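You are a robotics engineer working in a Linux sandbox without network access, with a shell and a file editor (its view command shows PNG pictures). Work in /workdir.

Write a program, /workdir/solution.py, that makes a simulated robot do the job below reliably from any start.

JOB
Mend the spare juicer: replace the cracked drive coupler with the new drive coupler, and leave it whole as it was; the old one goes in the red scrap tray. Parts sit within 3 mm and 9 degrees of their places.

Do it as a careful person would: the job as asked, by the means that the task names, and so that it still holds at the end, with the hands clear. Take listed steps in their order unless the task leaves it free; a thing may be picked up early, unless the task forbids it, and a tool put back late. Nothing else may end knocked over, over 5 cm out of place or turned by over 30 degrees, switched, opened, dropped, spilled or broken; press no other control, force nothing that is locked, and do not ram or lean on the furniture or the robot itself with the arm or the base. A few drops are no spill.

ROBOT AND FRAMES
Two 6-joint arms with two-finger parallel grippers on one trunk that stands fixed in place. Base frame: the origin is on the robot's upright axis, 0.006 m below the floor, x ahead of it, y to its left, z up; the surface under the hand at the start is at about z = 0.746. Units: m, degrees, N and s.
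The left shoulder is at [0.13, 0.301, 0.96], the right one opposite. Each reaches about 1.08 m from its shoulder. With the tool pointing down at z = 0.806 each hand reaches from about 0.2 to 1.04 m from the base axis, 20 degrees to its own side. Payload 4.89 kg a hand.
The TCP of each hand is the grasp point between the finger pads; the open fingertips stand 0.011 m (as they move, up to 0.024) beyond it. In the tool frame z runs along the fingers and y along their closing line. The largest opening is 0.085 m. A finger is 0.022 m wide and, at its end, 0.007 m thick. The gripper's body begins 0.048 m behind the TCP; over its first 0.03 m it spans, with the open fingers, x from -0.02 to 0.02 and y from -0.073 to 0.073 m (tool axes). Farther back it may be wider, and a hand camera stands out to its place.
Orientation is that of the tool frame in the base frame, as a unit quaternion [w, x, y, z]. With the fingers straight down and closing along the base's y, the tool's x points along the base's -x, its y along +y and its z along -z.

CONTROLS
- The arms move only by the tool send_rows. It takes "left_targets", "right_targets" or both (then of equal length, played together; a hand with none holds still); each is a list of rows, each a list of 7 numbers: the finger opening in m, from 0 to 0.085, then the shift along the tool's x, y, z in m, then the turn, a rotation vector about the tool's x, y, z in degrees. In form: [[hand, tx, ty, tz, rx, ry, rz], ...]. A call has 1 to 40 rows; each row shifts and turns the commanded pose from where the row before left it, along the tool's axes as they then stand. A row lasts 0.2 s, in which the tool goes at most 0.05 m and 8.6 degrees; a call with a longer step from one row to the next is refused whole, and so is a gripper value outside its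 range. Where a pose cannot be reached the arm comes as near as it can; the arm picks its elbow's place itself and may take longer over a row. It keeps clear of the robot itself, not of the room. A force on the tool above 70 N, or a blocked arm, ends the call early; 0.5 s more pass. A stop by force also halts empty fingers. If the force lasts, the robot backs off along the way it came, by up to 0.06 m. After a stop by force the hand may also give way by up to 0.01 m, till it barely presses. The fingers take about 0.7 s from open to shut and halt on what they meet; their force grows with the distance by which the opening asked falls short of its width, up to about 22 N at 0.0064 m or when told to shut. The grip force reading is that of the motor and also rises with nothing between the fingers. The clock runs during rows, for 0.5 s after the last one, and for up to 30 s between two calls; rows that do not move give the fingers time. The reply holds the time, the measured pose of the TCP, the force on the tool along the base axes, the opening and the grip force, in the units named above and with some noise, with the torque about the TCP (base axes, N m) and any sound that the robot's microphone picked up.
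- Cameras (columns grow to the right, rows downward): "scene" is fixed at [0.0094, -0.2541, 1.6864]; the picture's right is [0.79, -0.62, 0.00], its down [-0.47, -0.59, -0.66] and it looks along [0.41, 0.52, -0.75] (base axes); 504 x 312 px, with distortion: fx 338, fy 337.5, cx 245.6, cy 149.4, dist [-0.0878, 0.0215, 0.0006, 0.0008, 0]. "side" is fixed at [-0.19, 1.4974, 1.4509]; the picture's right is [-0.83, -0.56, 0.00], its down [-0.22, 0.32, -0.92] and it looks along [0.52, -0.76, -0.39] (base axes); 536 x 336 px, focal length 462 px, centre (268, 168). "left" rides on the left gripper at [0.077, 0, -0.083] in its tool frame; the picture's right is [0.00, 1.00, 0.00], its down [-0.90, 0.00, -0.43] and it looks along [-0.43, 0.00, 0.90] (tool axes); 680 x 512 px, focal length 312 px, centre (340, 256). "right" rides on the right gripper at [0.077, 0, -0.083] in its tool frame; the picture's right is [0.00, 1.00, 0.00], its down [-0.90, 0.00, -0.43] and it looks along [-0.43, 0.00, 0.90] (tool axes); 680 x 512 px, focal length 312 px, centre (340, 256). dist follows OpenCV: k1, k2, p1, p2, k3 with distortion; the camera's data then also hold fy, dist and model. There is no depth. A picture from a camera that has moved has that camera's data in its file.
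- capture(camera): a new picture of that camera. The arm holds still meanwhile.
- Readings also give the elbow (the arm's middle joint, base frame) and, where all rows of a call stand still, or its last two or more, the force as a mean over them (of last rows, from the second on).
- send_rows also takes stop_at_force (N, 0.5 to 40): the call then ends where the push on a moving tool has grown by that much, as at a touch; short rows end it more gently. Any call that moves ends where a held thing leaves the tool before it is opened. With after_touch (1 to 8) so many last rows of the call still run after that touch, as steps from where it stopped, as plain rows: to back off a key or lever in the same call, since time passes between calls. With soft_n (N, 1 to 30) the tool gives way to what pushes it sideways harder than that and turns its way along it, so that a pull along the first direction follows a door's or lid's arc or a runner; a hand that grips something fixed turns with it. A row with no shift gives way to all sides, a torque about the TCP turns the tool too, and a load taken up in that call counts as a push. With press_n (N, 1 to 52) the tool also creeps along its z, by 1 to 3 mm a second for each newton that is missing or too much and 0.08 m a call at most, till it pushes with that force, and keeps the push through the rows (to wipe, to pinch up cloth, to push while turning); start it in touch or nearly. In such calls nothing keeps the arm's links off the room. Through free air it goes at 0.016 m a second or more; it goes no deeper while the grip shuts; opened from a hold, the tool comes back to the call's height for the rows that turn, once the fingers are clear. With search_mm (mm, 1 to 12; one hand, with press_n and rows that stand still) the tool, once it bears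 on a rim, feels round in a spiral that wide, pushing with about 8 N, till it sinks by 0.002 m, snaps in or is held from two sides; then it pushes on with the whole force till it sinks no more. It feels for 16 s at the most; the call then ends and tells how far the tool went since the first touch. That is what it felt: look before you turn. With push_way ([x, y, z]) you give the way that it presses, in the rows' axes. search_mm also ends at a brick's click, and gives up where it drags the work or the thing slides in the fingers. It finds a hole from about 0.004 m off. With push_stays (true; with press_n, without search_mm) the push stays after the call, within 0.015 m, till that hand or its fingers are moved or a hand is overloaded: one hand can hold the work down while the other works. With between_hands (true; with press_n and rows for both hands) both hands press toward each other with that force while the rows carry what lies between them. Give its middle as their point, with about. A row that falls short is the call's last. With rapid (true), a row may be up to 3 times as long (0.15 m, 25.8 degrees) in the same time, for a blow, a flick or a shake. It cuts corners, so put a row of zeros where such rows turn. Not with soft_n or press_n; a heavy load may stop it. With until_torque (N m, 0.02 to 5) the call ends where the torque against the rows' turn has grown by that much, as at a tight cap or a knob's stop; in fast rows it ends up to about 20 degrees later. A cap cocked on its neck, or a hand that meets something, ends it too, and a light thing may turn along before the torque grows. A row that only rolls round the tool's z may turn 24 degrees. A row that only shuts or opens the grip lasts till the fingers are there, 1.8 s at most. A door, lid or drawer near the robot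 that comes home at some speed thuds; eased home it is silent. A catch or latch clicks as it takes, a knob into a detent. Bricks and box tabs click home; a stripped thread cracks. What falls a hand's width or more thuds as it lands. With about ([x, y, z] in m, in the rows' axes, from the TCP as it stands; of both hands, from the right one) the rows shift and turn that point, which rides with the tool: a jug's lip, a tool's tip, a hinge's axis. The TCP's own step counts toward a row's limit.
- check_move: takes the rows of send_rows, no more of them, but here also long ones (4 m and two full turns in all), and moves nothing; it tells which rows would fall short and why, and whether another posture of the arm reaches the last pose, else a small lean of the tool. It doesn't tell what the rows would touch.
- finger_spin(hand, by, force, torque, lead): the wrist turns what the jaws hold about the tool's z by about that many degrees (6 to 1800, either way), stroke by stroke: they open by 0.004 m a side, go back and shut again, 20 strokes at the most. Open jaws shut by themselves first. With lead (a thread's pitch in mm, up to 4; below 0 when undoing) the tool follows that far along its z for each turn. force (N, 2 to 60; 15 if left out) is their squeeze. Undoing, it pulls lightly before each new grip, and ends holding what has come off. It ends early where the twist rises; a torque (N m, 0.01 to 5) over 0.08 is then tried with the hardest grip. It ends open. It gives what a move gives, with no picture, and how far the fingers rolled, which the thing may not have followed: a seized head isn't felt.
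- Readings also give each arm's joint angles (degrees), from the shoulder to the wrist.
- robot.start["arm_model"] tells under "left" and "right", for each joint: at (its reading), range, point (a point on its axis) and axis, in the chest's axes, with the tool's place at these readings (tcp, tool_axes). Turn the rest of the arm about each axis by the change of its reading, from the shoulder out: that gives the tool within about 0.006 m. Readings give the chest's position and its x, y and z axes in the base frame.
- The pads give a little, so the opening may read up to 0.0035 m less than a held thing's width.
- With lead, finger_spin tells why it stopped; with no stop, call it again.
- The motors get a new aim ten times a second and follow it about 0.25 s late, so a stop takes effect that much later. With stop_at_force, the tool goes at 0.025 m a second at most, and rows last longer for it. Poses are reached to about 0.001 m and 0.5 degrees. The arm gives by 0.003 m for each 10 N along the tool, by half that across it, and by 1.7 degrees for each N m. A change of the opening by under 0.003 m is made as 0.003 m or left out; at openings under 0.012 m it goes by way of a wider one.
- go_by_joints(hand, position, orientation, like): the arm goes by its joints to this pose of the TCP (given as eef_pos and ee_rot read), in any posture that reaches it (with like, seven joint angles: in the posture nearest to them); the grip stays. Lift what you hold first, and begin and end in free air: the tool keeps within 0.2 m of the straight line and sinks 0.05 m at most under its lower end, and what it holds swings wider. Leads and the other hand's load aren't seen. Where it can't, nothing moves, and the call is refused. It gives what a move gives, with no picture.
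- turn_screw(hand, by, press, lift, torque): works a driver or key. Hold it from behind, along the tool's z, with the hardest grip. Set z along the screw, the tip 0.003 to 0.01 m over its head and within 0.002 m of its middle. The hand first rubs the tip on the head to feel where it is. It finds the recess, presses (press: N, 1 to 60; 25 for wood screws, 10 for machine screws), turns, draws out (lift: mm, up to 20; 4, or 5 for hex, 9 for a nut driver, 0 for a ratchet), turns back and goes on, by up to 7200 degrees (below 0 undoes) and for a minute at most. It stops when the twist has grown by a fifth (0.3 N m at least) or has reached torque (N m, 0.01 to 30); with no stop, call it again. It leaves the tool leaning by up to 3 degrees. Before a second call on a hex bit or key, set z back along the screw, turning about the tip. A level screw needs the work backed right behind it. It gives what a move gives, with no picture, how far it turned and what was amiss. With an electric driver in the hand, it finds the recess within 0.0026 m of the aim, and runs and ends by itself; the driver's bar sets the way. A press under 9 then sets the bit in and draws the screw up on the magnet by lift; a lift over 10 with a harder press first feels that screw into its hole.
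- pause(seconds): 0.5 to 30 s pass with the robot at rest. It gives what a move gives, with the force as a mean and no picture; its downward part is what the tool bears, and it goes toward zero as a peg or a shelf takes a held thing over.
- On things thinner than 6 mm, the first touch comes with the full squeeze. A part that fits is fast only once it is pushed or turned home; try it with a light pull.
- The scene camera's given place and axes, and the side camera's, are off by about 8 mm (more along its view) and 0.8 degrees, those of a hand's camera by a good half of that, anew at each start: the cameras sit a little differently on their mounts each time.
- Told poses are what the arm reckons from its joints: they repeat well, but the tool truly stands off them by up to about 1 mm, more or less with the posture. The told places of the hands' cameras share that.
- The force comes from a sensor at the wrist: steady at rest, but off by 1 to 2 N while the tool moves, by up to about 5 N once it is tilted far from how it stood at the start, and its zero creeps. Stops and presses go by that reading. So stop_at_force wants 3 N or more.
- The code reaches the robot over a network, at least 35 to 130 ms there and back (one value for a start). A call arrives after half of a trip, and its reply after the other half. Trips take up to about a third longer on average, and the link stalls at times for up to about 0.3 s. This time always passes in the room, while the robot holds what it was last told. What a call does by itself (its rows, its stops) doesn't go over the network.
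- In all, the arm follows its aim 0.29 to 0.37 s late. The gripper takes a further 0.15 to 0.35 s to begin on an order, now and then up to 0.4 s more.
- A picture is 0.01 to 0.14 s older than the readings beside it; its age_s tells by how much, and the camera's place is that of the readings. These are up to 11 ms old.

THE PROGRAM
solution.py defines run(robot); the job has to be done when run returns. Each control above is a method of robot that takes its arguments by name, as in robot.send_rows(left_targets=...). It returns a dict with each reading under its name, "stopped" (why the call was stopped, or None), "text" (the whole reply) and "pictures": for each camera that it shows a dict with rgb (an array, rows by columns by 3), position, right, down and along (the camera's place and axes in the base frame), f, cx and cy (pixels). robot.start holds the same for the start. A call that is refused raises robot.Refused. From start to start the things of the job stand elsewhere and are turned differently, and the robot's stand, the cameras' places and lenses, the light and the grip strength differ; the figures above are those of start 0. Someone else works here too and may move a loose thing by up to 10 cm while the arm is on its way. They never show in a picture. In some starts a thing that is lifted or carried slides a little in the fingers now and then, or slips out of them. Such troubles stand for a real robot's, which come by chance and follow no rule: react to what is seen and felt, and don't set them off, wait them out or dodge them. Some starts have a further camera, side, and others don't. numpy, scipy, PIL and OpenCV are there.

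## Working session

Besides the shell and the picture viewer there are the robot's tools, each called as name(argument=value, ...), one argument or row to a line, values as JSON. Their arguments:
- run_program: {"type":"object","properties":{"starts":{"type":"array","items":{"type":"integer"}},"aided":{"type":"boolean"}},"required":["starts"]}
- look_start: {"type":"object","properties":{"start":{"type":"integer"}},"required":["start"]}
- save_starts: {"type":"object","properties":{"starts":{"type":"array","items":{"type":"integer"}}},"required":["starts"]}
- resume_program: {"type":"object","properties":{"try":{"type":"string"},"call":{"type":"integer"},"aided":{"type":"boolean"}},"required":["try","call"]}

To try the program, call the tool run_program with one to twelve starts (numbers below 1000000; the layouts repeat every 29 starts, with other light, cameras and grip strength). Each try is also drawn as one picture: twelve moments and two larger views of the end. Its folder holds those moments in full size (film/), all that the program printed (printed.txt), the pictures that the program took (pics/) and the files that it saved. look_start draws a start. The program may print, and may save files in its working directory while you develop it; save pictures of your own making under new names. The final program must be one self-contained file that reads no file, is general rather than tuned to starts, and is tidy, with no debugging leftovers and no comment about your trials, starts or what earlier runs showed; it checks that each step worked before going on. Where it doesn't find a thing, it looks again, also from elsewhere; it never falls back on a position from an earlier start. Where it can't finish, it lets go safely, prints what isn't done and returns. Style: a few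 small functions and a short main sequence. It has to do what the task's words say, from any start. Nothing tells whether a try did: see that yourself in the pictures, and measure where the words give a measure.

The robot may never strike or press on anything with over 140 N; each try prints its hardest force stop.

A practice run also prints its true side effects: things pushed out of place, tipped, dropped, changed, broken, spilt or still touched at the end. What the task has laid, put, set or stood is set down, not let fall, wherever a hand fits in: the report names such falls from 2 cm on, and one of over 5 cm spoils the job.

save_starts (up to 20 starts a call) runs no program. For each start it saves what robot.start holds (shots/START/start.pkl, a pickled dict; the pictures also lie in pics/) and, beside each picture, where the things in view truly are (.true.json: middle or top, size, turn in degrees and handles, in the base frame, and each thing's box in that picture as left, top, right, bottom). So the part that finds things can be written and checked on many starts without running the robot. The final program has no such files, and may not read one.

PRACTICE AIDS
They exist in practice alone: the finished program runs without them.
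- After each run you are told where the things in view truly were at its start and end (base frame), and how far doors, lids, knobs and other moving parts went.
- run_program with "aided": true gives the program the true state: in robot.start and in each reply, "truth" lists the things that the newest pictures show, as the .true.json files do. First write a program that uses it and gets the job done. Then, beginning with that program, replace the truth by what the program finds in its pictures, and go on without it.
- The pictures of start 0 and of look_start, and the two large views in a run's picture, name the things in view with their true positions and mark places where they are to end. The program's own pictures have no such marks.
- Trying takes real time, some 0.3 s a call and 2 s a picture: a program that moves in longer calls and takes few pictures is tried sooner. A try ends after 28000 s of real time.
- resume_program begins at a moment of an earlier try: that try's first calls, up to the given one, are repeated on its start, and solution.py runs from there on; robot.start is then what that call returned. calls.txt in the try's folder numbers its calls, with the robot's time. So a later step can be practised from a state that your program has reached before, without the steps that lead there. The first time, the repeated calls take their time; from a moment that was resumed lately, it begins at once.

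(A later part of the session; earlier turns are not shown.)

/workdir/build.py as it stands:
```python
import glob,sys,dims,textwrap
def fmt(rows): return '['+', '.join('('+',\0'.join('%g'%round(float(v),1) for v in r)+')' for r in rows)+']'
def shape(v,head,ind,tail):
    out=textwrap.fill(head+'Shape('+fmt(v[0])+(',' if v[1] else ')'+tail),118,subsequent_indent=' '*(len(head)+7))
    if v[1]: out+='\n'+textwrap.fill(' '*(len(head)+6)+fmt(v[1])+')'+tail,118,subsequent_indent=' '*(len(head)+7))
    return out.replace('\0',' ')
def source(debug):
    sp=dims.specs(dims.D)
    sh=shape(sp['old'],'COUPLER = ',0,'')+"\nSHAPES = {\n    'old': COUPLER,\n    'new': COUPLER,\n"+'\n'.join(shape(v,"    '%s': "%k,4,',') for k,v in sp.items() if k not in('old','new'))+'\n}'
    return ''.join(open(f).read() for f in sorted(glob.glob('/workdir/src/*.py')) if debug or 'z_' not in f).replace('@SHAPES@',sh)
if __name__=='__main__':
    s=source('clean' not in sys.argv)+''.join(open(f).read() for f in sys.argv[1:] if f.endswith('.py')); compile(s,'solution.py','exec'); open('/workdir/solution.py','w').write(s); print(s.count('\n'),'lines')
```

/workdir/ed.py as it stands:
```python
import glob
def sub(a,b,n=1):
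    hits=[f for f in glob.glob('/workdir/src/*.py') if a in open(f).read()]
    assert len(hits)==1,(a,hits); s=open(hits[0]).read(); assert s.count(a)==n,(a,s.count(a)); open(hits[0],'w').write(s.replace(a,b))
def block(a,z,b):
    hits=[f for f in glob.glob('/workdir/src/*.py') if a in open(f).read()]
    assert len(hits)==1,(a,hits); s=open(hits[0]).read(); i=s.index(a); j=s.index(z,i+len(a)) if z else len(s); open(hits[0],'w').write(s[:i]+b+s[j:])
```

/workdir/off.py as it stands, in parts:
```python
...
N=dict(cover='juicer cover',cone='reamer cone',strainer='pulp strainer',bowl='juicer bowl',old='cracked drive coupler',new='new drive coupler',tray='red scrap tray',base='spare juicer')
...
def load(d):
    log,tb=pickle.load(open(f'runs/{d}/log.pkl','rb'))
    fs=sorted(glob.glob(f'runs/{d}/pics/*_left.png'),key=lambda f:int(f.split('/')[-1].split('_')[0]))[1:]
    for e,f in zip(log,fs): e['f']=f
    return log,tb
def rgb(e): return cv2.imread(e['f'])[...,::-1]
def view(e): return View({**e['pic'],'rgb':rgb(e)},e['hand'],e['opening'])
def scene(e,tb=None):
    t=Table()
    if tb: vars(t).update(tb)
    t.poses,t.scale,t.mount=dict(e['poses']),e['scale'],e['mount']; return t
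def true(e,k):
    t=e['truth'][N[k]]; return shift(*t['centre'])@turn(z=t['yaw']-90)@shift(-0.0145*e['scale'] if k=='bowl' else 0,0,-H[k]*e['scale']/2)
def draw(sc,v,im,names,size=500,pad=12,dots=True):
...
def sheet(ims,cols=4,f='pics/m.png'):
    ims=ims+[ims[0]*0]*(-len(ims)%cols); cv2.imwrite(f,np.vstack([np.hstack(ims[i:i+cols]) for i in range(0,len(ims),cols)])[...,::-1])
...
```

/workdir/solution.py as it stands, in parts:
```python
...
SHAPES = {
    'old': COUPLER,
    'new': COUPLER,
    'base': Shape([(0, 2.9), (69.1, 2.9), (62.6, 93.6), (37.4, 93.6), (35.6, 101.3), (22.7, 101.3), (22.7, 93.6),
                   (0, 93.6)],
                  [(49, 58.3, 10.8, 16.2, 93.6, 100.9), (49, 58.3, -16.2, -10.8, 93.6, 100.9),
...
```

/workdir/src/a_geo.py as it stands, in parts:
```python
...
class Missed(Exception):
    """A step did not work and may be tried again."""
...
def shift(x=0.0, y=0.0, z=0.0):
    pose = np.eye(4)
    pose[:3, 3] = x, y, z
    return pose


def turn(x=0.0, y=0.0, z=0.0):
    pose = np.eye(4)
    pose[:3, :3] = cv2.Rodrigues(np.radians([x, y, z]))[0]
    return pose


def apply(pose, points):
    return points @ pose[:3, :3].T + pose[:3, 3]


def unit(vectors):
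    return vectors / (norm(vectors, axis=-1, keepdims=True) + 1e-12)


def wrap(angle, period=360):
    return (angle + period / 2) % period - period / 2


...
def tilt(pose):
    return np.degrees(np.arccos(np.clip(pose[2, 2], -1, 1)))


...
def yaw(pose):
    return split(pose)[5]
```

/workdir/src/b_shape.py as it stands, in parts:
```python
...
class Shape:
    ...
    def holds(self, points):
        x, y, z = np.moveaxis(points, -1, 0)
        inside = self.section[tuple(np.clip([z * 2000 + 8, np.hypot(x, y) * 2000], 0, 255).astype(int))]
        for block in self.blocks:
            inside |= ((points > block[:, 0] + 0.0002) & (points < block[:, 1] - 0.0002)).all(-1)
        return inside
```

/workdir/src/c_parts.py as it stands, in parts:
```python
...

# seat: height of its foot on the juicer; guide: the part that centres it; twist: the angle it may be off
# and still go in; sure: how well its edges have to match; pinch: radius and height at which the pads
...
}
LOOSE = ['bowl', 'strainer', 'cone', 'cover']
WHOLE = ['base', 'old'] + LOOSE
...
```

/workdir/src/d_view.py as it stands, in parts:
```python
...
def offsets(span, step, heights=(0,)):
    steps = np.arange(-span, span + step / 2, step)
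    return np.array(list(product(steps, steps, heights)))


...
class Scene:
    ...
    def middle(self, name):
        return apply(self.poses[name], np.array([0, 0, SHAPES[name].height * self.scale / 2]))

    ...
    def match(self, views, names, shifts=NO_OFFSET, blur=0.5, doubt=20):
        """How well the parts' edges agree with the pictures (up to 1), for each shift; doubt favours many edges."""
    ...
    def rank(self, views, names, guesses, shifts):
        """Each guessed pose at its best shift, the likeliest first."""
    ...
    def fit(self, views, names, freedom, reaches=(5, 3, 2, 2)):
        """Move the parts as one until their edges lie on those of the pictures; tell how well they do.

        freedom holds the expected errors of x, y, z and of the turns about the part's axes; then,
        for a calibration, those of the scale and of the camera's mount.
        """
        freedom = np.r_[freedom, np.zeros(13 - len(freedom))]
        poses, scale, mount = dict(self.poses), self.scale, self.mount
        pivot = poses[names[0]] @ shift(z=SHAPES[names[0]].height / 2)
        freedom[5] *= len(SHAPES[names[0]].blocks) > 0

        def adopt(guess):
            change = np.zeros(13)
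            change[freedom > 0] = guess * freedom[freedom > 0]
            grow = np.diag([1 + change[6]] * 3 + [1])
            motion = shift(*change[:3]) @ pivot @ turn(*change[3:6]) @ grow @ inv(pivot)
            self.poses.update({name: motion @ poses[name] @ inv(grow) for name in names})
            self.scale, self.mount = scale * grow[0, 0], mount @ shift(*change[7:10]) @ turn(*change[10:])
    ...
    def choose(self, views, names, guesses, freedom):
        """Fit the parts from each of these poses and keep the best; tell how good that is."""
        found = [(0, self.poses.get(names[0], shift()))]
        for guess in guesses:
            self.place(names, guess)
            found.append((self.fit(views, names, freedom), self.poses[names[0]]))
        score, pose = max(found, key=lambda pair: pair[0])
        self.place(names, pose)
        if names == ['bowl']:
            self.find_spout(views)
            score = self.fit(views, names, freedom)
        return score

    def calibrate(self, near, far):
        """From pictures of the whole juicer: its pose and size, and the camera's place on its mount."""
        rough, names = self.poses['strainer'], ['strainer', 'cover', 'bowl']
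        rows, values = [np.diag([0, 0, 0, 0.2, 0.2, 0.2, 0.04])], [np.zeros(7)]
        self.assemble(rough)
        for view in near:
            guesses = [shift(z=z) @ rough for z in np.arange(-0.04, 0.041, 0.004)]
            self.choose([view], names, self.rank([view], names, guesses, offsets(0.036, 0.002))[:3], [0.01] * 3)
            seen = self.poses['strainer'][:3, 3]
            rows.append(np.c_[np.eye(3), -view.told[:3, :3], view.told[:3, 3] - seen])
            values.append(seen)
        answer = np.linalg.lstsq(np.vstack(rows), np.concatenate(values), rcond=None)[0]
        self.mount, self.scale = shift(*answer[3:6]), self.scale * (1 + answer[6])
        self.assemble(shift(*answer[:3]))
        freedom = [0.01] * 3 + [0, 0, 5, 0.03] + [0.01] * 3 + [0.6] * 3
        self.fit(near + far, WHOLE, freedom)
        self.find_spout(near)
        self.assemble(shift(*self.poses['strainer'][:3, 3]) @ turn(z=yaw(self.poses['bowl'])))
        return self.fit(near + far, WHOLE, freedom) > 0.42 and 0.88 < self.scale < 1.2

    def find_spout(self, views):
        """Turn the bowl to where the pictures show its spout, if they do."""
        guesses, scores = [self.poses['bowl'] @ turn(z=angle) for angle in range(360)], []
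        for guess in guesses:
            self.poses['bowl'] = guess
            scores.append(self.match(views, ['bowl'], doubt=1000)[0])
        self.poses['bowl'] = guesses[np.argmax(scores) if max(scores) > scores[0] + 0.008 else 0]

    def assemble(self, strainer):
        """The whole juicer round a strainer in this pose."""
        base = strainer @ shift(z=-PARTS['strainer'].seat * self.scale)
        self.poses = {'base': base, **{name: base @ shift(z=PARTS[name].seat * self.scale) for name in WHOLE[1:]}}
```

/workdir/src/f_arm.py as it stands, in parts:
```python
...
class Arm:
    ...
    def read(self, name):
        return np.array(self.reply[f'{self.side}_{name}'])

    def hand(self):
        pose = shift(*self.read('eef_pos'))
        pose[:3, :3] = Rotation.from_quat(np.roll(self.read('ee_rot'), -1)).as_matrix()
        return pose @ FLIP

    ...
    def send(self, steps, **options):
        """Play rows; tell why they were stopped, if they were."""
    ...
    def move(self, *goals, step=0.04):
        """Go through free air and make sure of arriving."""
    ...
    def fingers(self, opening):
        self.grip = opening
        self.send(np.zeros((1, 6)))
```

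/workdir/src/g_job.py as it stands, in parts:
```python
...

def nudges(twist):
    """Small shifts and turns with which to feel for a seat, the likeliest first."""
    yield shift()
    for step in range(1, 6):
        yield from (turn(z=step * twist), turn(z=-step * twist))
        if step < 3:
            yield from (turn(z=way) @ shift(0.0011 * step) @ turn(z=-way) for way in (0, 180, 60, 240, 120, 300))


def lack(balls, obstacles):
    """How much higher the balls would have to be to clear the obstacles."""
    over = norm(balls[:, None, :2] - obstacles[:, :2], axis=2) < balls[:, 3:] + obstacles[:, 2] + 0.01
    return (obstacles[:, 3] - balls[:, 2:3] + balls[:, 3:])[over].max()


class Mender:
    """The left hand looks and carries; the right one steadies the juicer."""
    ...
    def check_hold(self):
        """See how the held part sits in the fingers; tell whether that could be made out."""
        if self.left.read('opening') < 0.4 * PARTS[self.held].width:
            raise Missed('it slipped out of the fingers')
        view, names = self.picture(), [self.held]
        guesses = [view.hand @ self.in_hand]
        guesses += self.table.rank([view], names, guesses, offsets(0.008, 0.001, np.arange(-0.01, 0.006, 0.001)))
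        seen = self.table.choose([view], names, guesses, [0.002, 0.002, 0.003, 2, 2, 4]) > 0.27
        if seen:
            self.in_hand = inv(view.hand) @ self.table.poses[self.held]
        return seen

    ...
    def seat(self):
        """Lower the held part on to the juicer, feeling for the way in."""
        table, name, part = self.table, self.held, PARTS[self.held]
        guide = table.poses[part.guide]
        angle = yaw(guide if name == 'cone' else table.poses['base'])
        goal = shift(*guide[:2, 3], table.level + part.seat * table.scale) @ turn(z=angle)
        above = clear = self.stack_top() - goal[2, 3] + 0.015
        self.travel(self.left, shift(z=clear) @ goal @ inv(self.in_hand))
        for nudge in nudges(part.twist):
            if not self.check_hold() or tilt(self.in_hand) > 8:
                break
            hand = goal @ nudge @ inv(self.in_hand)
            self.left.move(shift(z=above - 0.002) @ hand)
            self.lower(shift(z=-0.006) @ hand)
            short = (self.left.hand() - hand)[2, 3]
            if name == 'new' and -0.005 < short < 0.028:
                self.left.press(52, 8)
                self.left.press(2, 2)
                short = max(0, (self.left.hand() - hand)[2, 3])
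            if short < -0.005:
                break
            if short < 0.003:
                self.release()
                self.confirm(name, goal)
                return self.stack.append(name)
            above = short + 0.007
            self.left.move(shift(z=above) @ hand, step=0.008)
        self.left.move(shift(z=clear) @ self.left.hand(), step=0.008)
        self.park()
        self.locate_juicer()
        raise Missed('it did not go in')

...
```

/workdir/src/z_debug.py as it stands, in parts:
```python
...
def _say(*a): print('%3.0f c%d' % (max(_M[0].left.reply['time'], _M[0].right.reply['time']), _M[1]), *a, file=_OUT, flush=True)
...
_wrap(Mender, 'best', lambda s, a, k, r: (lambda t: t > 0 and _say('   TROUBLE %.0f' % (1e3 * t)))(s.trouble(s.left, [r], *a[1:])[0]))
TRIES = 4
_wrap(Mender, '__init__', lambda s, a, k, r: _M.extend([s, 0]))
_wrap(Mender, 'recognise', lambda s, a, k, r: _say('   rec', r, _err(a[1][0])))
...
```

```bash
cd /workdir && cp -r src src_016 && cat > e6.py <<'E'
from ed import *
sub('''        return inside


@SHAPES@''','''        return inside


class Reamer(Shape):
    """A ribbed dome on a round rim; the feet of its twelve ribs draw a star."""

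    def __init__(self, profile):
        super().__init__(profile)
        self.rim, a = self.profile[2, 1], np.linspace(0, 2 * np.pi, 97)
        r = 0.021 + 0.004 * np.cos(6 * a) ** 4
        star = np.c_[r * np.cos(a), r * np.sin(a), self.rim + 0 * a]
        self.straight = [np.c_[(star[1:] + star[:-1]) / 2, unit(np.diff(star, axis=0))]]

    def holds(self, points):
        return super().holds(np.where(points[..., 2:] > self.rim, points * (1.2, 1.2, 1), points))


@SHAPES@''')
sub("freedom[5] *= len(SHAPES[names[0]].blocks) > 0","freedom[5] *= len(SHAPES[names[0]].straight) > 0")
sub('''        if names == ['bowl']:
            self.find_spout(views)
''','''        if names[0] in PERIODS:
            self.find_turn(views, names[0])
''')
sub("self.find_spout(near)","self.find_turn(near, 'bowl')")
block("    def find_spout(self, views):","    def assemble(",'''    def find_turn(self, views, name):
        """Turn a part to where the pictures show its spout or its ribs, if they do."""
        period, scores = PERIODS[name], []
        guesses = [self.poses[name] @ turn(z=wrap(angle, period)) for angle in range(period)]
        for guess in guesses:
            self.poses[name] = guess
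            scores.append(self.match(views, [name], doubt=1000)[0])
        self.poses[name] = guesses[np.argmax(scores) if max(scores) > scores[0] + 0.008 else 0]

''')
sub("LOOSE = [","PERIODS = {'bowl': 360, 'cone': 30}\nLOOSE = [")
E
python3 e6.py && sed -i "s/head+'Shape('+fmt/head+('Reamer(' if 'cone' in head else 'Shape(')+fmt/" build.py && cat > t22.py <<'E'
from off import *
import re,sys
rng=np.random.default_rng(0); ims=[]
R={}
for d in sorted(glob.glob('runs/016_*')+glob.glob('runs/014_*')):
    d=d[5:]; log,tb=load(d); txt=open(f'runs/{d}/out.txt').read(); o=[]
    for m in re.finditer(r'fit p(\d+) cone (\S+)',txt):
        e=log[int(m[1])]; sc=scene(e,tb); v=view(e)
        if e['truth'][N['cone']]['tilt']>4: continue
        P=true(e,'cone'); kind='h' if e['held']=='cone' else 's' if P[2,3]>sc.level+0.05 else 't'
        g=P@turn(z=rng.uniform(-12,12))@shift(*rng.normal(0,0.0007,3))
        s=sc.choose([v],['cone'],[g],[0.002,0.002,0.003,2,2,4] if kind=='h' else [0.005,0.005,0.001,0,0,5])
        ye=wrap(yaw(sc.poses['cone'])-yaw(P)); pe=1e3*norm(sc.middle('cone')-apply(P,np.array([0,0,.0543/2*sc.scale])))
        R.setdefault(kind,[]).append((float(m[2]),s,abs(ye),pe,abs(tilt(sc.poses['cone'])-e['truth'][N['cone']]['tilt'])))
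        if abs(ye)>2: print(d,m[1],kind,'%.2f %.1f'%(s,ye))
        if d=='016_start15': ims.append(draw(sc,v,rgb(e),['cone'],400))
for k,r in R.items(): r=np.array(r); print(k,len(r),'min',r.min(0),'mean',r.mean(0),'max',r.max(0))
sheet(ims)
E
time python3 t22.py
```

```text
Traceback (most recent call last):
  File "/workdir/e6.py", line 2, in <module>
    sub('''        return inside
    ~~~^^^^^^^^^^^^^^^^^^^^^^^^^
  File "/workdir/ed.py", line 4, in sub
    assert len(hits)==1,(a,hits); s=open(hits[0]).read(); assert s.count(a)==n,(a,s.count(a)); open(hits[0],'w').write(s.replace(a,b))
           ^^^^^^^^^^^^
AssertionError: ('        return inside\n\n\n@SHAPES@', [])
python3.13: can't open file '/workdir/t22.py': [Errno 2] No such file or directory

real	0m0.045s
user	0m0.010s
sys	0m0.011s
```

View /workdir/pics/m.png

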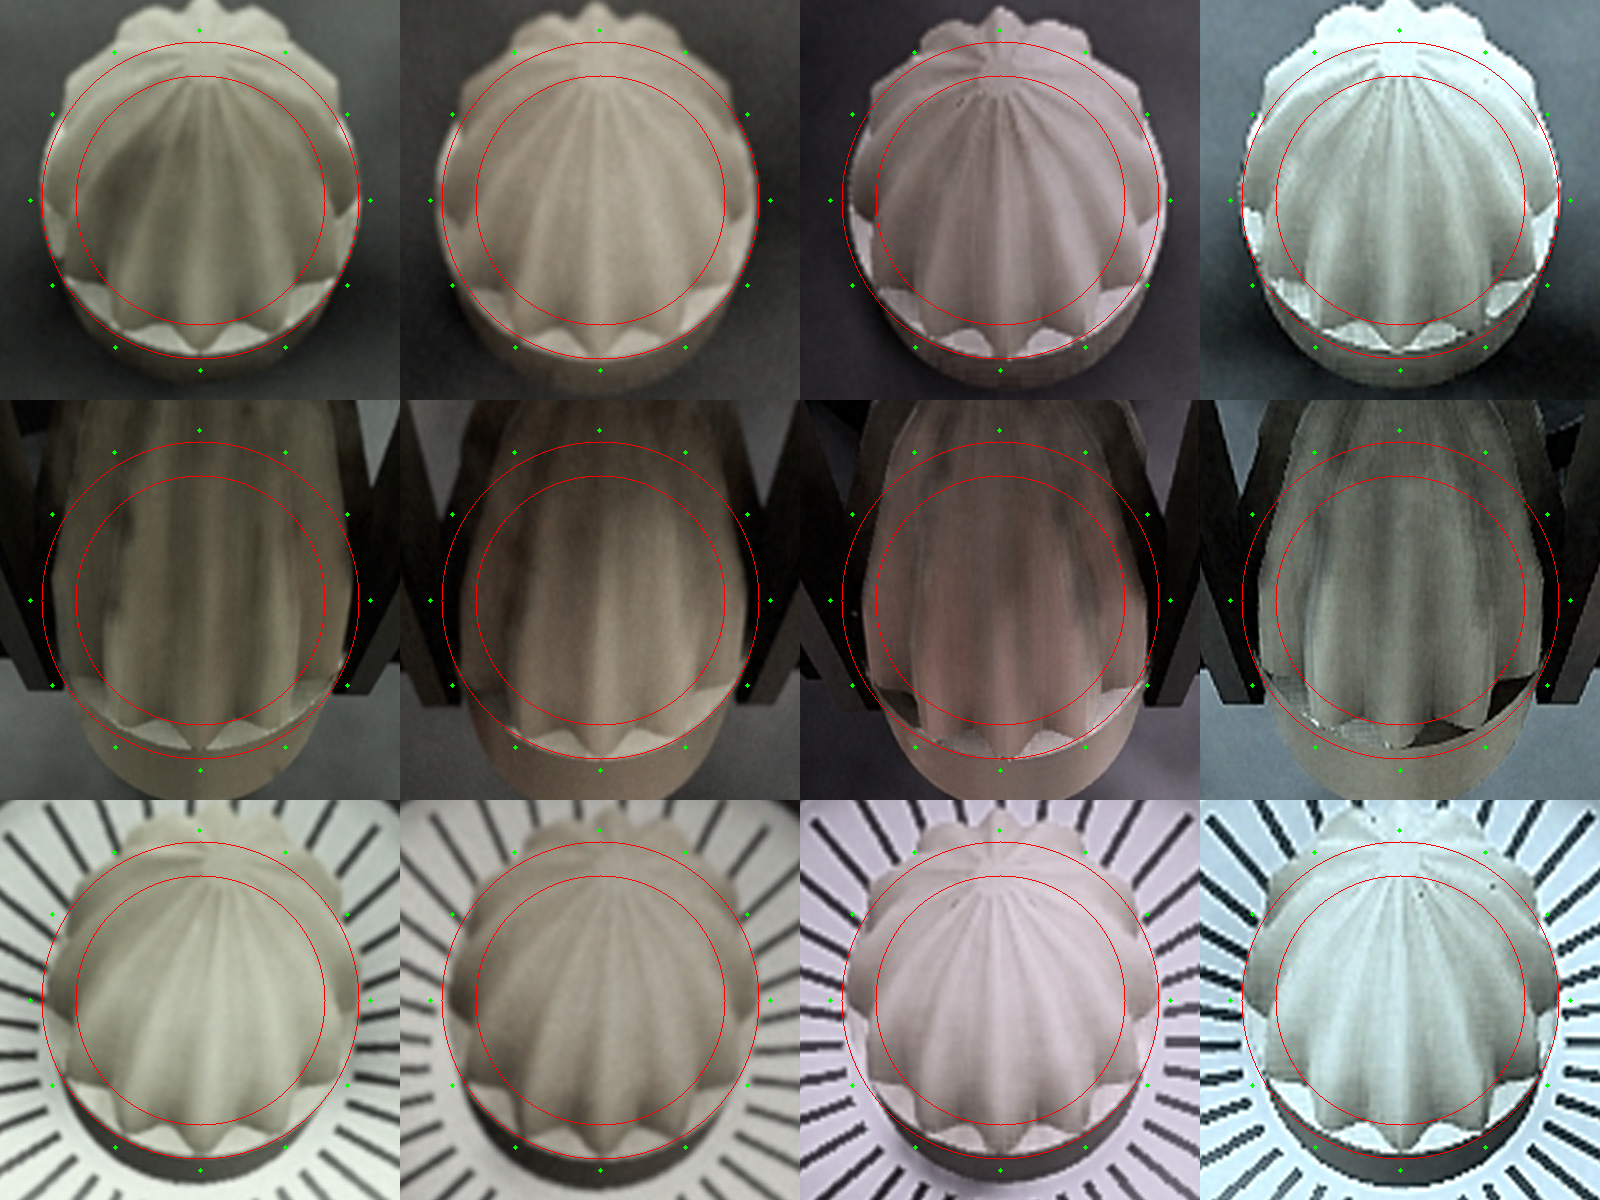

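```bash
cd /workdir && python3 - <<'E'
s=open('e6.py').read()
s=s.replace("""sub('''        return inside


@SHAPES@''','''        return inside


class""","""sub('''@SHAPES@''','''class""")
open('e6.py','w').write(s)
E
python3 e6.py && sed -i "s/head+'Shape('+fmt/head+('Reamer(' if 'cone' in head else 'Shape(')+fmt/" build.py; cat > t22.py <<'E'
from off import *
import re,sys
rng=np.random.default_rng(0); ims=[]
R={}
for d in sorted(glob.glob('runs/016_*')+glob.glob('runs/014_*')):
    d=d[5:]; log,tb=load(d); txt=open(f'runs/{d}/out.txt').read(); o=[]
    for m in re.finditer(r'fit p(\d+) cone (\S+)',txt):
        e=log[int(m[1])]; sc=scene(e,tb); v=view(e)
        if e['truth'][N['cone']]['tilt']>4: continue
        P=true(e,'cone'); kind='h' if e['held']=='cone' else 's' if P[2,3]>sc.level+0.05 else 't'
        g=P@turn(z=rng.uniform(-12,12))@shift(*rng.normal(0,0.0007,3))
        s=sc.choose([v],['cone'],[g],[0.002,0.002,0.003,2,2,4] if kind=='h' else [0.005,0.005,0.001,0,0,5])
        ye=wrap(yaw(sc.poses['cone'])-yaw(P)); pe=1e3*norm(sc.middle('cone')-apply(P,np.array([0,0,.0543/2*sc.scale])))
        R.setdefault(kind,[]).append((float(m[2]),s,abs(ye),pe,abs(tilt(sc.poses['cone'])-e['truth'][N['cone']]['tilt'])))
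        if abs(ye)>2: print(d,m[1],kind,'%.2f %.1f'%(s,ye))
        if d=='016_start15': ims.append(draw(sc,v,rgb(e),['cone'],300))
for k,r in R.items(): r=np.array(r); print(k,len(r),'min',r.min(0),'mean',r.mean(0),'max',r.max(0))
sheet(ims[3:])
E
time python3 t22.py
```

```text
014_start1 14 h 0.33 2.3
014_start1 48 h 0.40 2.7
014_start1 49 h 0.37 2.2
014_start11 14 h 0.28 -4.2
014_start17 13 h 0.39 2.0
014_start2 13 h 0.41 -2.8
014_start2 47 t 0.43 -2.4
014_start2 48 h 0.36 2.4
014_start2 49 h 0.38 2.4
014_start4 14 h 0.26 -3.7
014_start4 15 t 0.47 2.3
014_start4 44 h 0.32 2.8
014_start4 45 h 0.36 2.7
014_start5 13 h 0.42 -2.9
014_start6 15 t 0.53 -29.9
014_start7 13 h 0.28 3.7
014_start7 14 h 0.42 2.5
014_start7 44 h 0.40 -3.2
014_start7 45 h 0.42 -2.9
014_start7 46 h 0.42 2.5
014_start7 48 h 0.41 2.1
014_start7 49 h 0.42 3.4
014_start7 50 h 0.42 -2.5
014_start7 52 h 0.41 -3.2
014_start7 54 h 0.38 -3.2
014_start7 56 h 0.35 -10.1
014_start8 45 h 0.31 2.1
014_start9 13 h 0.20 6.0
014_start9 14 h 0.25 -5.2
014_start9 15 t 0.46 -30.3
014_start9 46 h 0.26 3.5
014_start9 47 h 0.20 4.0
016_start11 13 h 0.33 4.3
016_start11 14 h 0.26 7.9
016_start12 14 h 0.43 30.2
016_start12 48 h 0.40 2.4
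016_start14 47 h 0.35 2.0
016_start15 13 h 0.39 -2.3
016_start15 14 h 0.36 -2.8
016_start17 45 h 0.25 -13.0
016_start17 46 h 0.37 2.8
016_start3 13 h 0.40 2.4
016_start3 44 h 0.47 -2.4
016_start3 45 h 0.41 3.1
016_start5 13 h 0.45 -2.0
016_start5 14 h 0.36 -2.4
016_start5 49 h 0.44 -2.5
h 85 min [0.11 0.2  0.04 0.09 0.04] mean [0.49 0.38 2.6  0.9  1.21] max [ 0.64  0.5  30.17  2.89  3.78]
t 52 min [0.53 0.4  0.02 0.22 0.  ] mean [0.65 0.5  1.79 1.23 0.  ] max [ 0.72  0.56 30.34  2.91  0.  ]
s 22 min [0.32 0.27 0.09 0.35 0.  ] mean [0.46 0.4  0.48 1.36 0.18] max [0.56 0.47 1.56 2.57 1.  ]
real	0m47.035s
user	0m45.993s
sys	0m0.383s
```

View /workdir/pics/m.png

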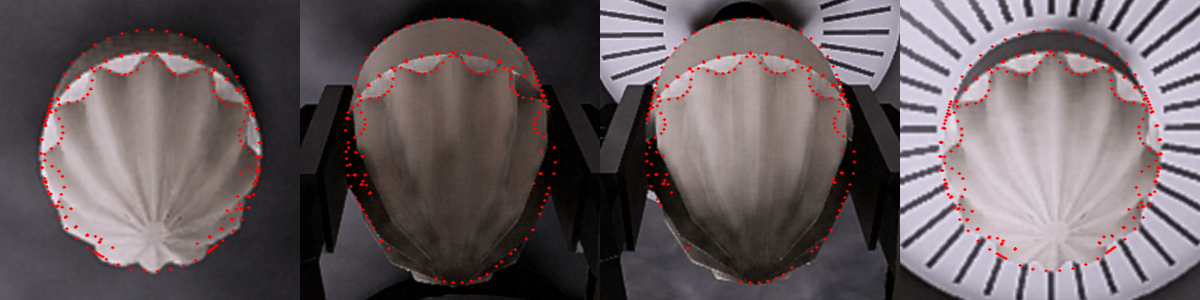

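```bash
cd /workdir && cat dims.py | head -40; cat dims.json
```

```text
import json,os
D=dict(bR=69.5,bZ=5,bT=63.2,ro=36.5,ro2=36.5,ri=22.3,rz=101,lx0=49,lx1=61,ly0=10.3,ly1=16.3,lz=99.4,sh=3.6,
 cR=20.6,cz=7.2,cp=7.4,ct=59,
 wR=66.4,wi=62.1,wz=54.3,wf=13.1,to=16.1,ti=12.5,tz=37.6,wb=0.0,sx=95.5,so=9.6,si=7.1,sz0=8.1,sz1=24.2,szf=11,
 fR=67.9,fz0=15.8,fz1=18.6,so2=60.2,si2=57.1,sz=33.7,sf=3.8,hr=12.5,
 nR=25.3,nz=16.6,nb=0.,n1=23.5,n2=21.1,n3=15.2,n4=7.5,
 vR=66.8,vi=65.8,vz=28.1,vt=46.5,vh=51.1,kr=11.2,kr2=11.2,kz=71.2)
if os.path.exists('dims.json'): D.update(json.load(open('dims.json')))
def specs(D):
    globals().update(D)
    cpl=([(0,cb),(cR,cb),(cR,cz),(0,cz)],[(-cp,cp,-cp,cp,cz,ct)])
    return dict(
     base=([(0,bZ),(bR,bZ),(bT,93.6),(ro2,93.6),(ro,rz),(ri,rz),(ri,93.6),(0,93.6)],[(lx0,lx1,ly0,ly1,93.6,lz),(lx0,lx1,-ly1,-ly0,93.6,lz),(-sh,sh,-sh,sh,93.6,114.2)]),
     old=cpl,new=cpl,
     bowl=([(ti,wb),(wR,wb),(wR,wz),(wi,wz),(wi,wf),(to,wf),(to,tz),(ti,tz),(ti,wb)],[(66,sx,si,so,sz0,sz1),(66,sx,-so,-si,sz0,sz1),(66,sx,-so,so,sz0,szf)]),
     strainer=([(hr,sb),(so2,sb),(so2,fz0),(fR,fz0),(fR,fz1),(so2,fz1),(so2,sz),(si2,sz),(si2,sf),(hr,sf),(hr,sb)],[]),
     cone=([(0,nb),(nR,nb),(nR,nz),(nR-0.3,nz),(n2,28.1),(n3,40.1),(n4,50.1),(0,54.3)],[]),
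     cover=([(0,vb),(vR,vb),(vi,vz),(vt,vh),(kr2,vh),(kr2,kz),(kr,kz+2),(0,kz+2)],[]))
{"bR": 69.0627760772796, "bZ": 2.870190965676783, "bT": 62.5633634182258, "ro": 35.55933842418386, "ro2": 37.3886152940423, "ri": 22.73829494525822, "rz": 101.27379739084604, "lx0": 49.0027937442227, "lx1": 58.31326195850957, "ly0": 10.772328741783468, "ly1": 16.248124292093344, "lz": 100.93987582084387, "sh": 3.6144000000000003, "cR": 20.724145185538813, "cz": 7.079870763335912, "cp": 7.406452861676106, "ct": 60.331720527271024, "wR": 66.64622804478508, "wi": 61.86274967734102, "wz": 53.77897642082025, "wf": 13.268594002727626, "to": 15.874410364827995, "ti": 12.39557417410296, "tz": 36.76297239014345, "wb": 13.804910217147114, "sx": 93.61949505499948, "so": 9.40368306141402, "si": 6.778620321987472, "sz0": 1.5593709045661421, "sz1": 25.200711105098843, "szf": 12.967341543484071, "fR": 67.64928224501493, "fz0": 15.0, "fz1": 17.5, "so2": 60.518442046639976, "si2": 57.14871688740573, "sz": 33.035307455502874, "sf": 3.199429036837872, "hr": 12.343322328385751, "nR": 25.457699159336563, "nz": 18.697944987223288, "nb": 0.5915000491561879, "n1": 25.556902626679236, "n2": 23.270389374310877, "n3": 17.078672188708556, "n4": 7.53, "vR": 65.95267664035147, "vi": 66.32483239677266, "vz": 27.575949495157392, "vt": 46.92578799679737, "vh": 49.69702741996377, "kr": 10.47671662208277, "kr2": 11.434815917121618, "kz": 68.27555120719214, "cb": 0.48586272855280066, "vb": 2.557146478805092, "sb": 0.5}
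```

```bash
cd /workdir && cat > e7.py <<'E'
from ed import *
block('''class Reamer(Shape):''','@SHAPES@','''class Reamer(Shape):
    """A dome with twelve ribs on a round rim; their feet draw a star."""

    def __init__(self, profile):
        super().__init__(profile)
        (r, self.rim), a = self.profile[3], np.linspace(0, 2 * np.pi, 97)
        star = np.c_[r * self.ribs(a) * np.cos(a), r * self.ribs(a) * np.sin(a), self.rim + 0 * a]
        self.straight = [np.c_[(star[1:] + star[:-1]) / 2, unit(np.diff(star, axis=0))]]

    def ribs(self, angle):
        return 1 - 0.16 * abs(np.sin(6 * angle))

    def holds(self, points):
        x, y, z = np.moveaxis(points, -1, 0)
        size = np.where(z > self.rim, self.ribs(np.arctan2(y, x)) + 0.02, 1)
        return super().holds(np.stack([x / size, y / size, z], -1))


''')
E
python3 e7.py; cat > t23.py <<'E'
from off import *
import re,sys
data=[]
for d in sorted(glob.glob('runs/016_*')+glob.glob('runs/014_*')):
    d=d[5:]; log,tb=load(d); txt=open(f'runs/{d}/out.txt').read(); n={}
    for m in re.finditer(r'fit p(\d+) cone (\S+)',txt):
        e=log[int(m[1])]; sc=scene(e,tb)
        if e['truth'][N['cone']]['tilt']>0: continue
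        P=true(e,'cone'); kind='h' if e['held']=='cone' else 's' if P[2,3]>sc.level+0.05 else 't'
        if kind in n: continue
        n[kind]=1; sc.poses['cone']=P; data.append((kind,sc,view(e),P))
print(len(data))
def setp(p):
    nb,nR,nz,ns,n2,n3,n4,dep,pw=p
    Reamer.ribs=lambda s,a: 1-dep/25*abs(np.sin(6*a))**pw
    SHAPES['cone']=Reamer([(0,nb),(nR,nb),(nR,nz),(nR-ns,nz),(n2,28.1),(n3,40.1),(n4,50.1),(0,54.3)])
def ev(p,fit=False):
    setp(p); R={}
    for k,sc,v,P in data:
        if fit: sc.poses['cone']=P; sc.fit([v],['cone'],[0.0005,0.0005,0.0005,0,0,2])
        R.setdefault(k,[]).append((sc.match([v],['cone'])[0],abs(wrap(yaw(sc.poses['cone'])-yaw(P))),*(1e3*(inv(P)@sc.poses['cone'])[:3,3])))
    if fit: print(np.array(p),{k:np.mean(r,0) for k,r in R.items()},flush=True)
    return sum(np.mean(r,0)[0] for r in R.values())
p=np.array([0.6,25.5,18.7,0.3,23.3,17.1,7.5,4,1])
for it in range(4):
    b=ev(p,True)
    for i in range(len(p)):
        for sg in (1,-1):
            while True:
                q=p.copy(); q[i]+=sg*0.2
                if q[3]<0.05: break
                s=ev(q)
                if s>b+0.001: p,b=q,s
                else: break
ev(p,True)
E
time python3 t23.py
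```

```text
52
[ 0.6 25.5 18.7  0.3 23.3 17.1  7.5  4.   1. ] {'h': array([ 0.47,  0.45, -0.01,  0.23,  0.23]), 't': array([ 0.6 ,  0.22, -0.03,  0.1 ,  0.24]), 's': array([ 0.45,  0.15, -0.21,  0.18, -0.22])}
[ 0.6 25.5 18.7  0.1 23.5 17.1  7.7  4.   1.8] {'h': array([ 0.5 ,  0.4 , -0.31,  0.21,  0.13]), 't': array([ 0.6 ,  0.23, -0.24,  0.09,  0.14]), 's': array([ 0.45,  0.18, -0.45,  0.19, -0.19])}
[-0.2 25.5 18.5  0.3 23.5 16.5  7.5  3.8  1.8] {'h': array([ 0.5 ,  0.4 , -0.19,  0.23,  0.42]), 't': array([ 0.63,  0.27, -0.25,  0.08,  0.32]), 's': array([ 0.48,  0.17, -0.49,  0.19, -0.09])}
[-0.2 25.5 18.5  0.3 23.5 16.5  7.5  3.8  1.8] {'h': array([ 0.5 ,  0.4 , -0.19,  0.23,  0.42]), 't': array([ 0.63,  0.27, -0.25,  0.08,  0.32]), 's': array([ 0.48,  0.17, -0.49,  0.19, -0.09])}
[-0.2 25.5 18.5  0.3 23.5 16.5  7.5  3.8  1.8] {'h': array([ 0.5 ,  0.4 , -0.19,  0.23,  0.42]), 't': array([ 0.63,  0.27, -0.25,  0.08,  0.32]), 's': array([ 0.48,  0.17, -0.49,  0.19, -0.09])}
real	0m33.900s
user	0m33.661s
sys	0m0.400s
```

```bash
cd /workdir && python3 - <<'E'
import json
from ed import *
D=json.load(open('dims.json')); D.update(nb=0,nz=18.5,n2=23.5,n3=16.5); json.dump(D,open('dims.json','w'))
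sub("1 - 0.16 * abs(np.sin(6 * angle))","1 - 0.155 * np.sin(6 * angle) ** 2")
E
sed -i 's/ye=wrap(yaw(sc.poses\[.cone.\])-yaw(P))/ye=wrap(yaw(sc.poses["cone"])-yaw(P),30)/' t22.py; python3 t22.py
```

```text
014_start7 56 h 0.40 -8.9
014_start9 13 h 0.20 -8.1
016_start11 14 h 0.30 14.0
016_start5 14 h 0.36 11.8
016_start5 48 h 0.34 -3.5
h 85 min [0.11 0.19 0.   0.18 0.03] mean [0.49 0.47 0.93 1.04 0.96] max [ 0.64  0.61 13.97  5.46  3.29]
t 52 min [0.53 0.49 0.   0.2  0.  ] mean [0.65 0.64 0.37 1.3  0.  ] max [0.72 0.69 1.32 2.34 0.  ]
s 22 min [0.32 0.41 0.02 0.86 0.  ] mean [0.46 0.5  0.27 1.52 0.18] max [0.56 0.58 1.13 2.93 1.  ]
```

```bash
cd /workdir && cat > t24.py <<'E'
from off import *
import re,sys
rng=np.random.default_rng(0); out=[]
for d in sorted(glob.glob('runs/016_*')+glob.glob('runs/014_*')+glob.glob('runs/015_*')):
    d=d[5:]; log,tb=load(d)
    for i,e in enumerate(log):
        if e['held']!='cone': continue
        sc=scene(e,tb); v=view(e); P=true(e,'cone'); names=['cone']
        g=v.hand@e['in_hand']@turn(z=rng.uniform(-7,7))
        gs=[g@turn(z=a) for a in (0,-10,10)]
        gs+=sc.rank([v],names,gs,offsets(0.008, 0.001, np.arange(-0.01, 0.006, 0.001)))[:1]
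        s=sc.choose([v],names,gs,[0.002,0.002,0.003,2,2,4])
        ye=wrap(yaw(sc.poses['cone'])-yaw(P),30); pe=1e3*norm(sc.middle('cone')-e['truth'][N['cone']]['centre'])
        out.append((s,abs(ye),pe,abs(tilt(sc.poses['cone'])-e['truth'][N['cone']]['tilt']),d,i,draw(sc,v,np.uint8(255*(rgb(e)/255)**0.6),names,300)))
r=np.array([o[:4] for o in out]); print(len(r),r.min(0),r.mean(0),r.max(0))
out.sort(key=lambda o:o[0])
for o in out[:8]+[o for o in out[8:] if o[1]>2 or o[2]>2.5]: print(np.array(o[:4]),o[4:6])
sheet([o[6] for o in out[:4]])
E
time python3 t24.py
```

```text
Still running in the background as job /tmp/bash_jobs.1000/1fb6dad4e9cd (pid 4899).
```

View /workdir/pics/m.png

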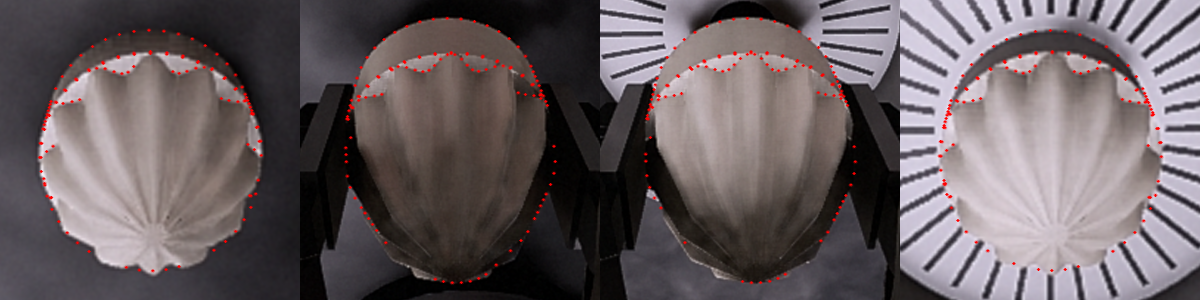

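```bash
cat /tmp/bash_jobs.1000/1fb6dad4e9cd/stdout | head -30; cat /tmp/bash_jobs.1000/1fb6dad4e9cd/stdout | wc -l; cat /tmp/bash_jobs.1000/1fb6dad4e9cd/stderr
```

```text
1407 [0.09 0.   0.11 0.  ] [0.5  0.43 1.6  1.09] [ 0.65 13.53 39.22 15.81]
[ 0.09  2.14 31.89 15.15] ('014_start5', 18)
[ 0.09 12.98 29.55  0.7 ] ('014_start5', 15)
[ 0.1  13.53 30.01 14.65] ('014_start5', 17)
[ 0.1   9.6  35.49 13.34] ('014_start5', 16)
[ 0.1   7.05 35.29 15.81] ('014_start5', 19)
[ 0.1  10.47 39.22 15.72] ('014_start5', 20)
[0.27 0.65 1.63 1.38] ('015_start5', 212)
[0.27 0.31 1.5  1.25] ('015_start5', 184)
[0.32 2.43 8.78 2.3 ] ('015_start11', 98)
[0.34 0.53 3.64 1.32] ('015_start12', 178)
[0.34 0.75 2.7  1.67] ('014_start9', 46)
[0.35 0.96 2.58 1.76] ('014_start9', 14)
[0.36 0.52 2.83 1.77] ('015_start5', 156)
[ 0.38  3.84 10.36  4.4 ] ('015_start11', 96)
[0.39 1.15 9.25 4.36] ('015_start11', 97)
[0.39 0.58 5.28 0.68] ('015_start17', 183)
[ 0.4   4.02 11.67  2.43] ('015_start12', 167)
[ 0.41  3.41 11.35  3.02] ('015_start12', 161)
[ 0.41  3.77 11.32  2.21] ('015_start12', 165)
[ 0.42  3.75 11.7   2.33] ('015_start12', 157)
[0.42 0.23 3.39 2.44] ('015_start17', 210)
[ 0.42  4.13 11.78  2.65] ('015_start12', 159)
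[ 0.43  3.29 11.41  2.76] ('015_start12', 160)
[0.45 0.06 3.61 1.33] ('015_start15', 93)
[0.45 0.27 3.52 2.63] ('015_start17', 200)
[0.46 0.3  2.87 1.19] ('015_start15', 65)
[0.46 0.16 4.47 1.96] ('015_start15', 194)
[0.46 0.39 4.21 1.78] ('015_start15', 197)
[0.46 0.28 2.52 1.59] ('014_start9', 47)
105

real	15m43.595s
user	15m14.419s
sys	0m31.437s
```

View /workdir/pics/m.png

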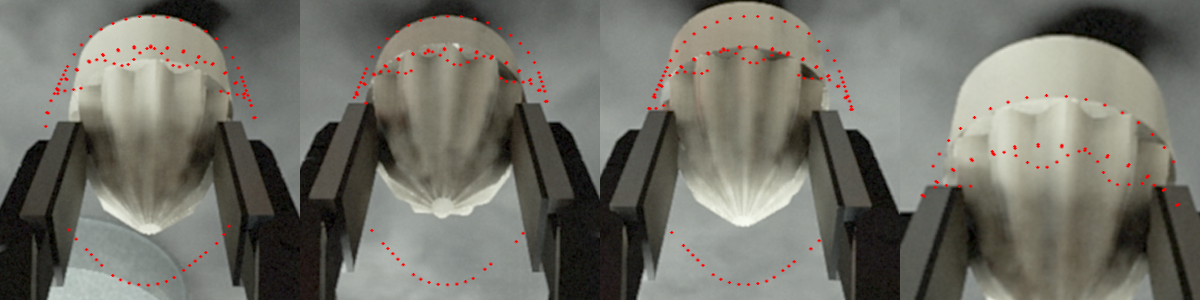

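```bash
cd /workdir && grep -h "left the tool" runs/01[0-6]*/out.txt runs/00*/out.txt 2>/dev/null | wc -l; for f in runs/0*/out.txt; do grep -n " l .*left the tool" $f | while read l; do n=${l%%:*}; echo "$(dirname $f | cut -c6-) $(head -$n $f | grep '> ' | tail -1 | cut -c1-40) | $(echo $l | cut -c1-75)"; done; done
cat > e8.py <<'E'
from ed import *
block("def nudges(twist):","def lack(",'''def nudges(twists):
    """Small shifts, in a spiral, and turns with which to feel for a seat."""
    for step, twist in product(range(8), twists):
        yield turn(z=137.5 * step) @ shift(0.0008 * step ** 0.5) @ turn(z=twist - 137.5 * step)


''')
sub("nudges(part.twist)","nudges(part.twists)")
block("# seat: height of its foot","PERIODS =",'''# seat: height of its foot on the juicer; guide: the part that centres it; twists: turns to try if it
# doesn't go in; sure: how well its edges have to match; pinch: radius and height at which the pads
# take it; width: what they take; gap: their opening on the way there.
Part = namedtuple('Part', 'seat guide twists colour sure pinch width gap')
PARTS = {
    'old': Part(0.0936, 'base', (0,), 'warm', 0.42, (0, 0.037), 0.015, 0.036),
    'new': Part(0.0936, 'base', (0, 3, -3), 'blue', 0.42, (0, 0.037), 0.015, 0.036),
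    'bowl': Part(0.0936, 'base', (0, 1.3, -1.3), 'warm', 0.52, (0.0638, 0.037), 0.005, 0.03),
    'strainer': Part(0.1321, 'bowl', (0,), 'light', 0.52, (0.0584, 0.031), 0.004, 0.028),
    'cone': Part(0.1376, 'new', (0, 30, -30), 'light', 0.32, (0, 0.016), 0.05, 0.075),
    'cover': Part(0.1505, 'strainer', (0,), 'light', 0.38, (0, 0.064), 0.024, 0.05),
}
''')
sub('''        guesses = [view.hand @ self.in_hand]
        guesses += self.table.rank([view], names, guesses, offsets(0.008, 0.001, np.arange(-0.01, 0.006, 0.001)))
        seen = self.table.choose([view], names, guesses, [0.002, 0.002, 0.003, 2, 2, 4]) > 0.27
''','''        turns = self.held in PERIODS
        guesses = [view.hand @ self.in_hand @ turn(z=angle) for angle in ((0, -10, 10) if turns else (0,))]
        guesses += self.table.rank([view], names, guesses, offsets(0.008, 0.001, np.arange(-0.01, 0.006, 0.001)))[:1]
        seen = self.table.choose([view], names, guesses, [0.002, 0.002, 0.003, 2, 2, 4 * turns]) > 0.27
''')
sub("above = short + 0.007","above = min(clear, short + 0.025)")
sub("TRIES = 4\n",'''TRIES = 5
_DROPS = set()
_lower = Mender.lower
def _dropping(s, hand):
    key = s.held, 'seat' if norm((hand - s.table.poses['base'])[:2, 3]) < 0.075 else 'park'
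    if key in _DROPS:
        _DROPS.remove(key); _say('DROP', *key)
        rng = np.random.default_rng(int(s.left.reply['time'] * 100))
        s.left.move(shift(*rng.normal(0, 0.005, 2), -0.02 if key[1] == 'park' else 0.005) @ s.left.hand() @ turn(*rng.normal(0, 6, 3)))
        s.left.fingers(PARTS[s.held].gap); s.left.send(np.zeros((3, 6))); s.left.fingers(0)
        if s.left.read('opening') < 0.002: raise Missed('it slipped in the fingers')
    return _lower(s, hand)
Mender.lower = _dropping
''')
E
python3 e8.py; echo "_DROPS.update(product(PARTS, ['park', 'seat']))" > drop_all.py; python3 build.py drop_all.py
```

```text
14
013_start0  96 c33 > pick ('cone',) | 56:107 c37 l 8 [ 472.1 342. 957.6 0.3 -0. -138.5] F [-0.2 0.3 -0.3] o 34.3 
014_start5 115 c39 > park cone | 71:123 c42 l 23 [ 550.9 90.5 795.9 -0.6 -1.3 -173.5] F [ 1. -0.1 0.1] o 44.
014_start5 219 c84 > park cone | 142:224 c85 l 24 [ 631.9 170.6 960.2 -0.4 -0.9 -173.2] F [-0.1 -0.1 -0.1] o
015_start17 370 c142 > pick ('strainer',) | 276:380 c146 l 8 [ 618.9 -116. 824.2 -0.2 -0. 116.2] F [ 0.1 -0.7 -0.2] o 0
016_start12 151 c52 > park strainer | 84:158 c55 l 23 [ 629.9 495.3 829.1 0.4 -0.1 -139. ] F [ 0.2 -0.2 0.1] o 0.
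1064 lines
```

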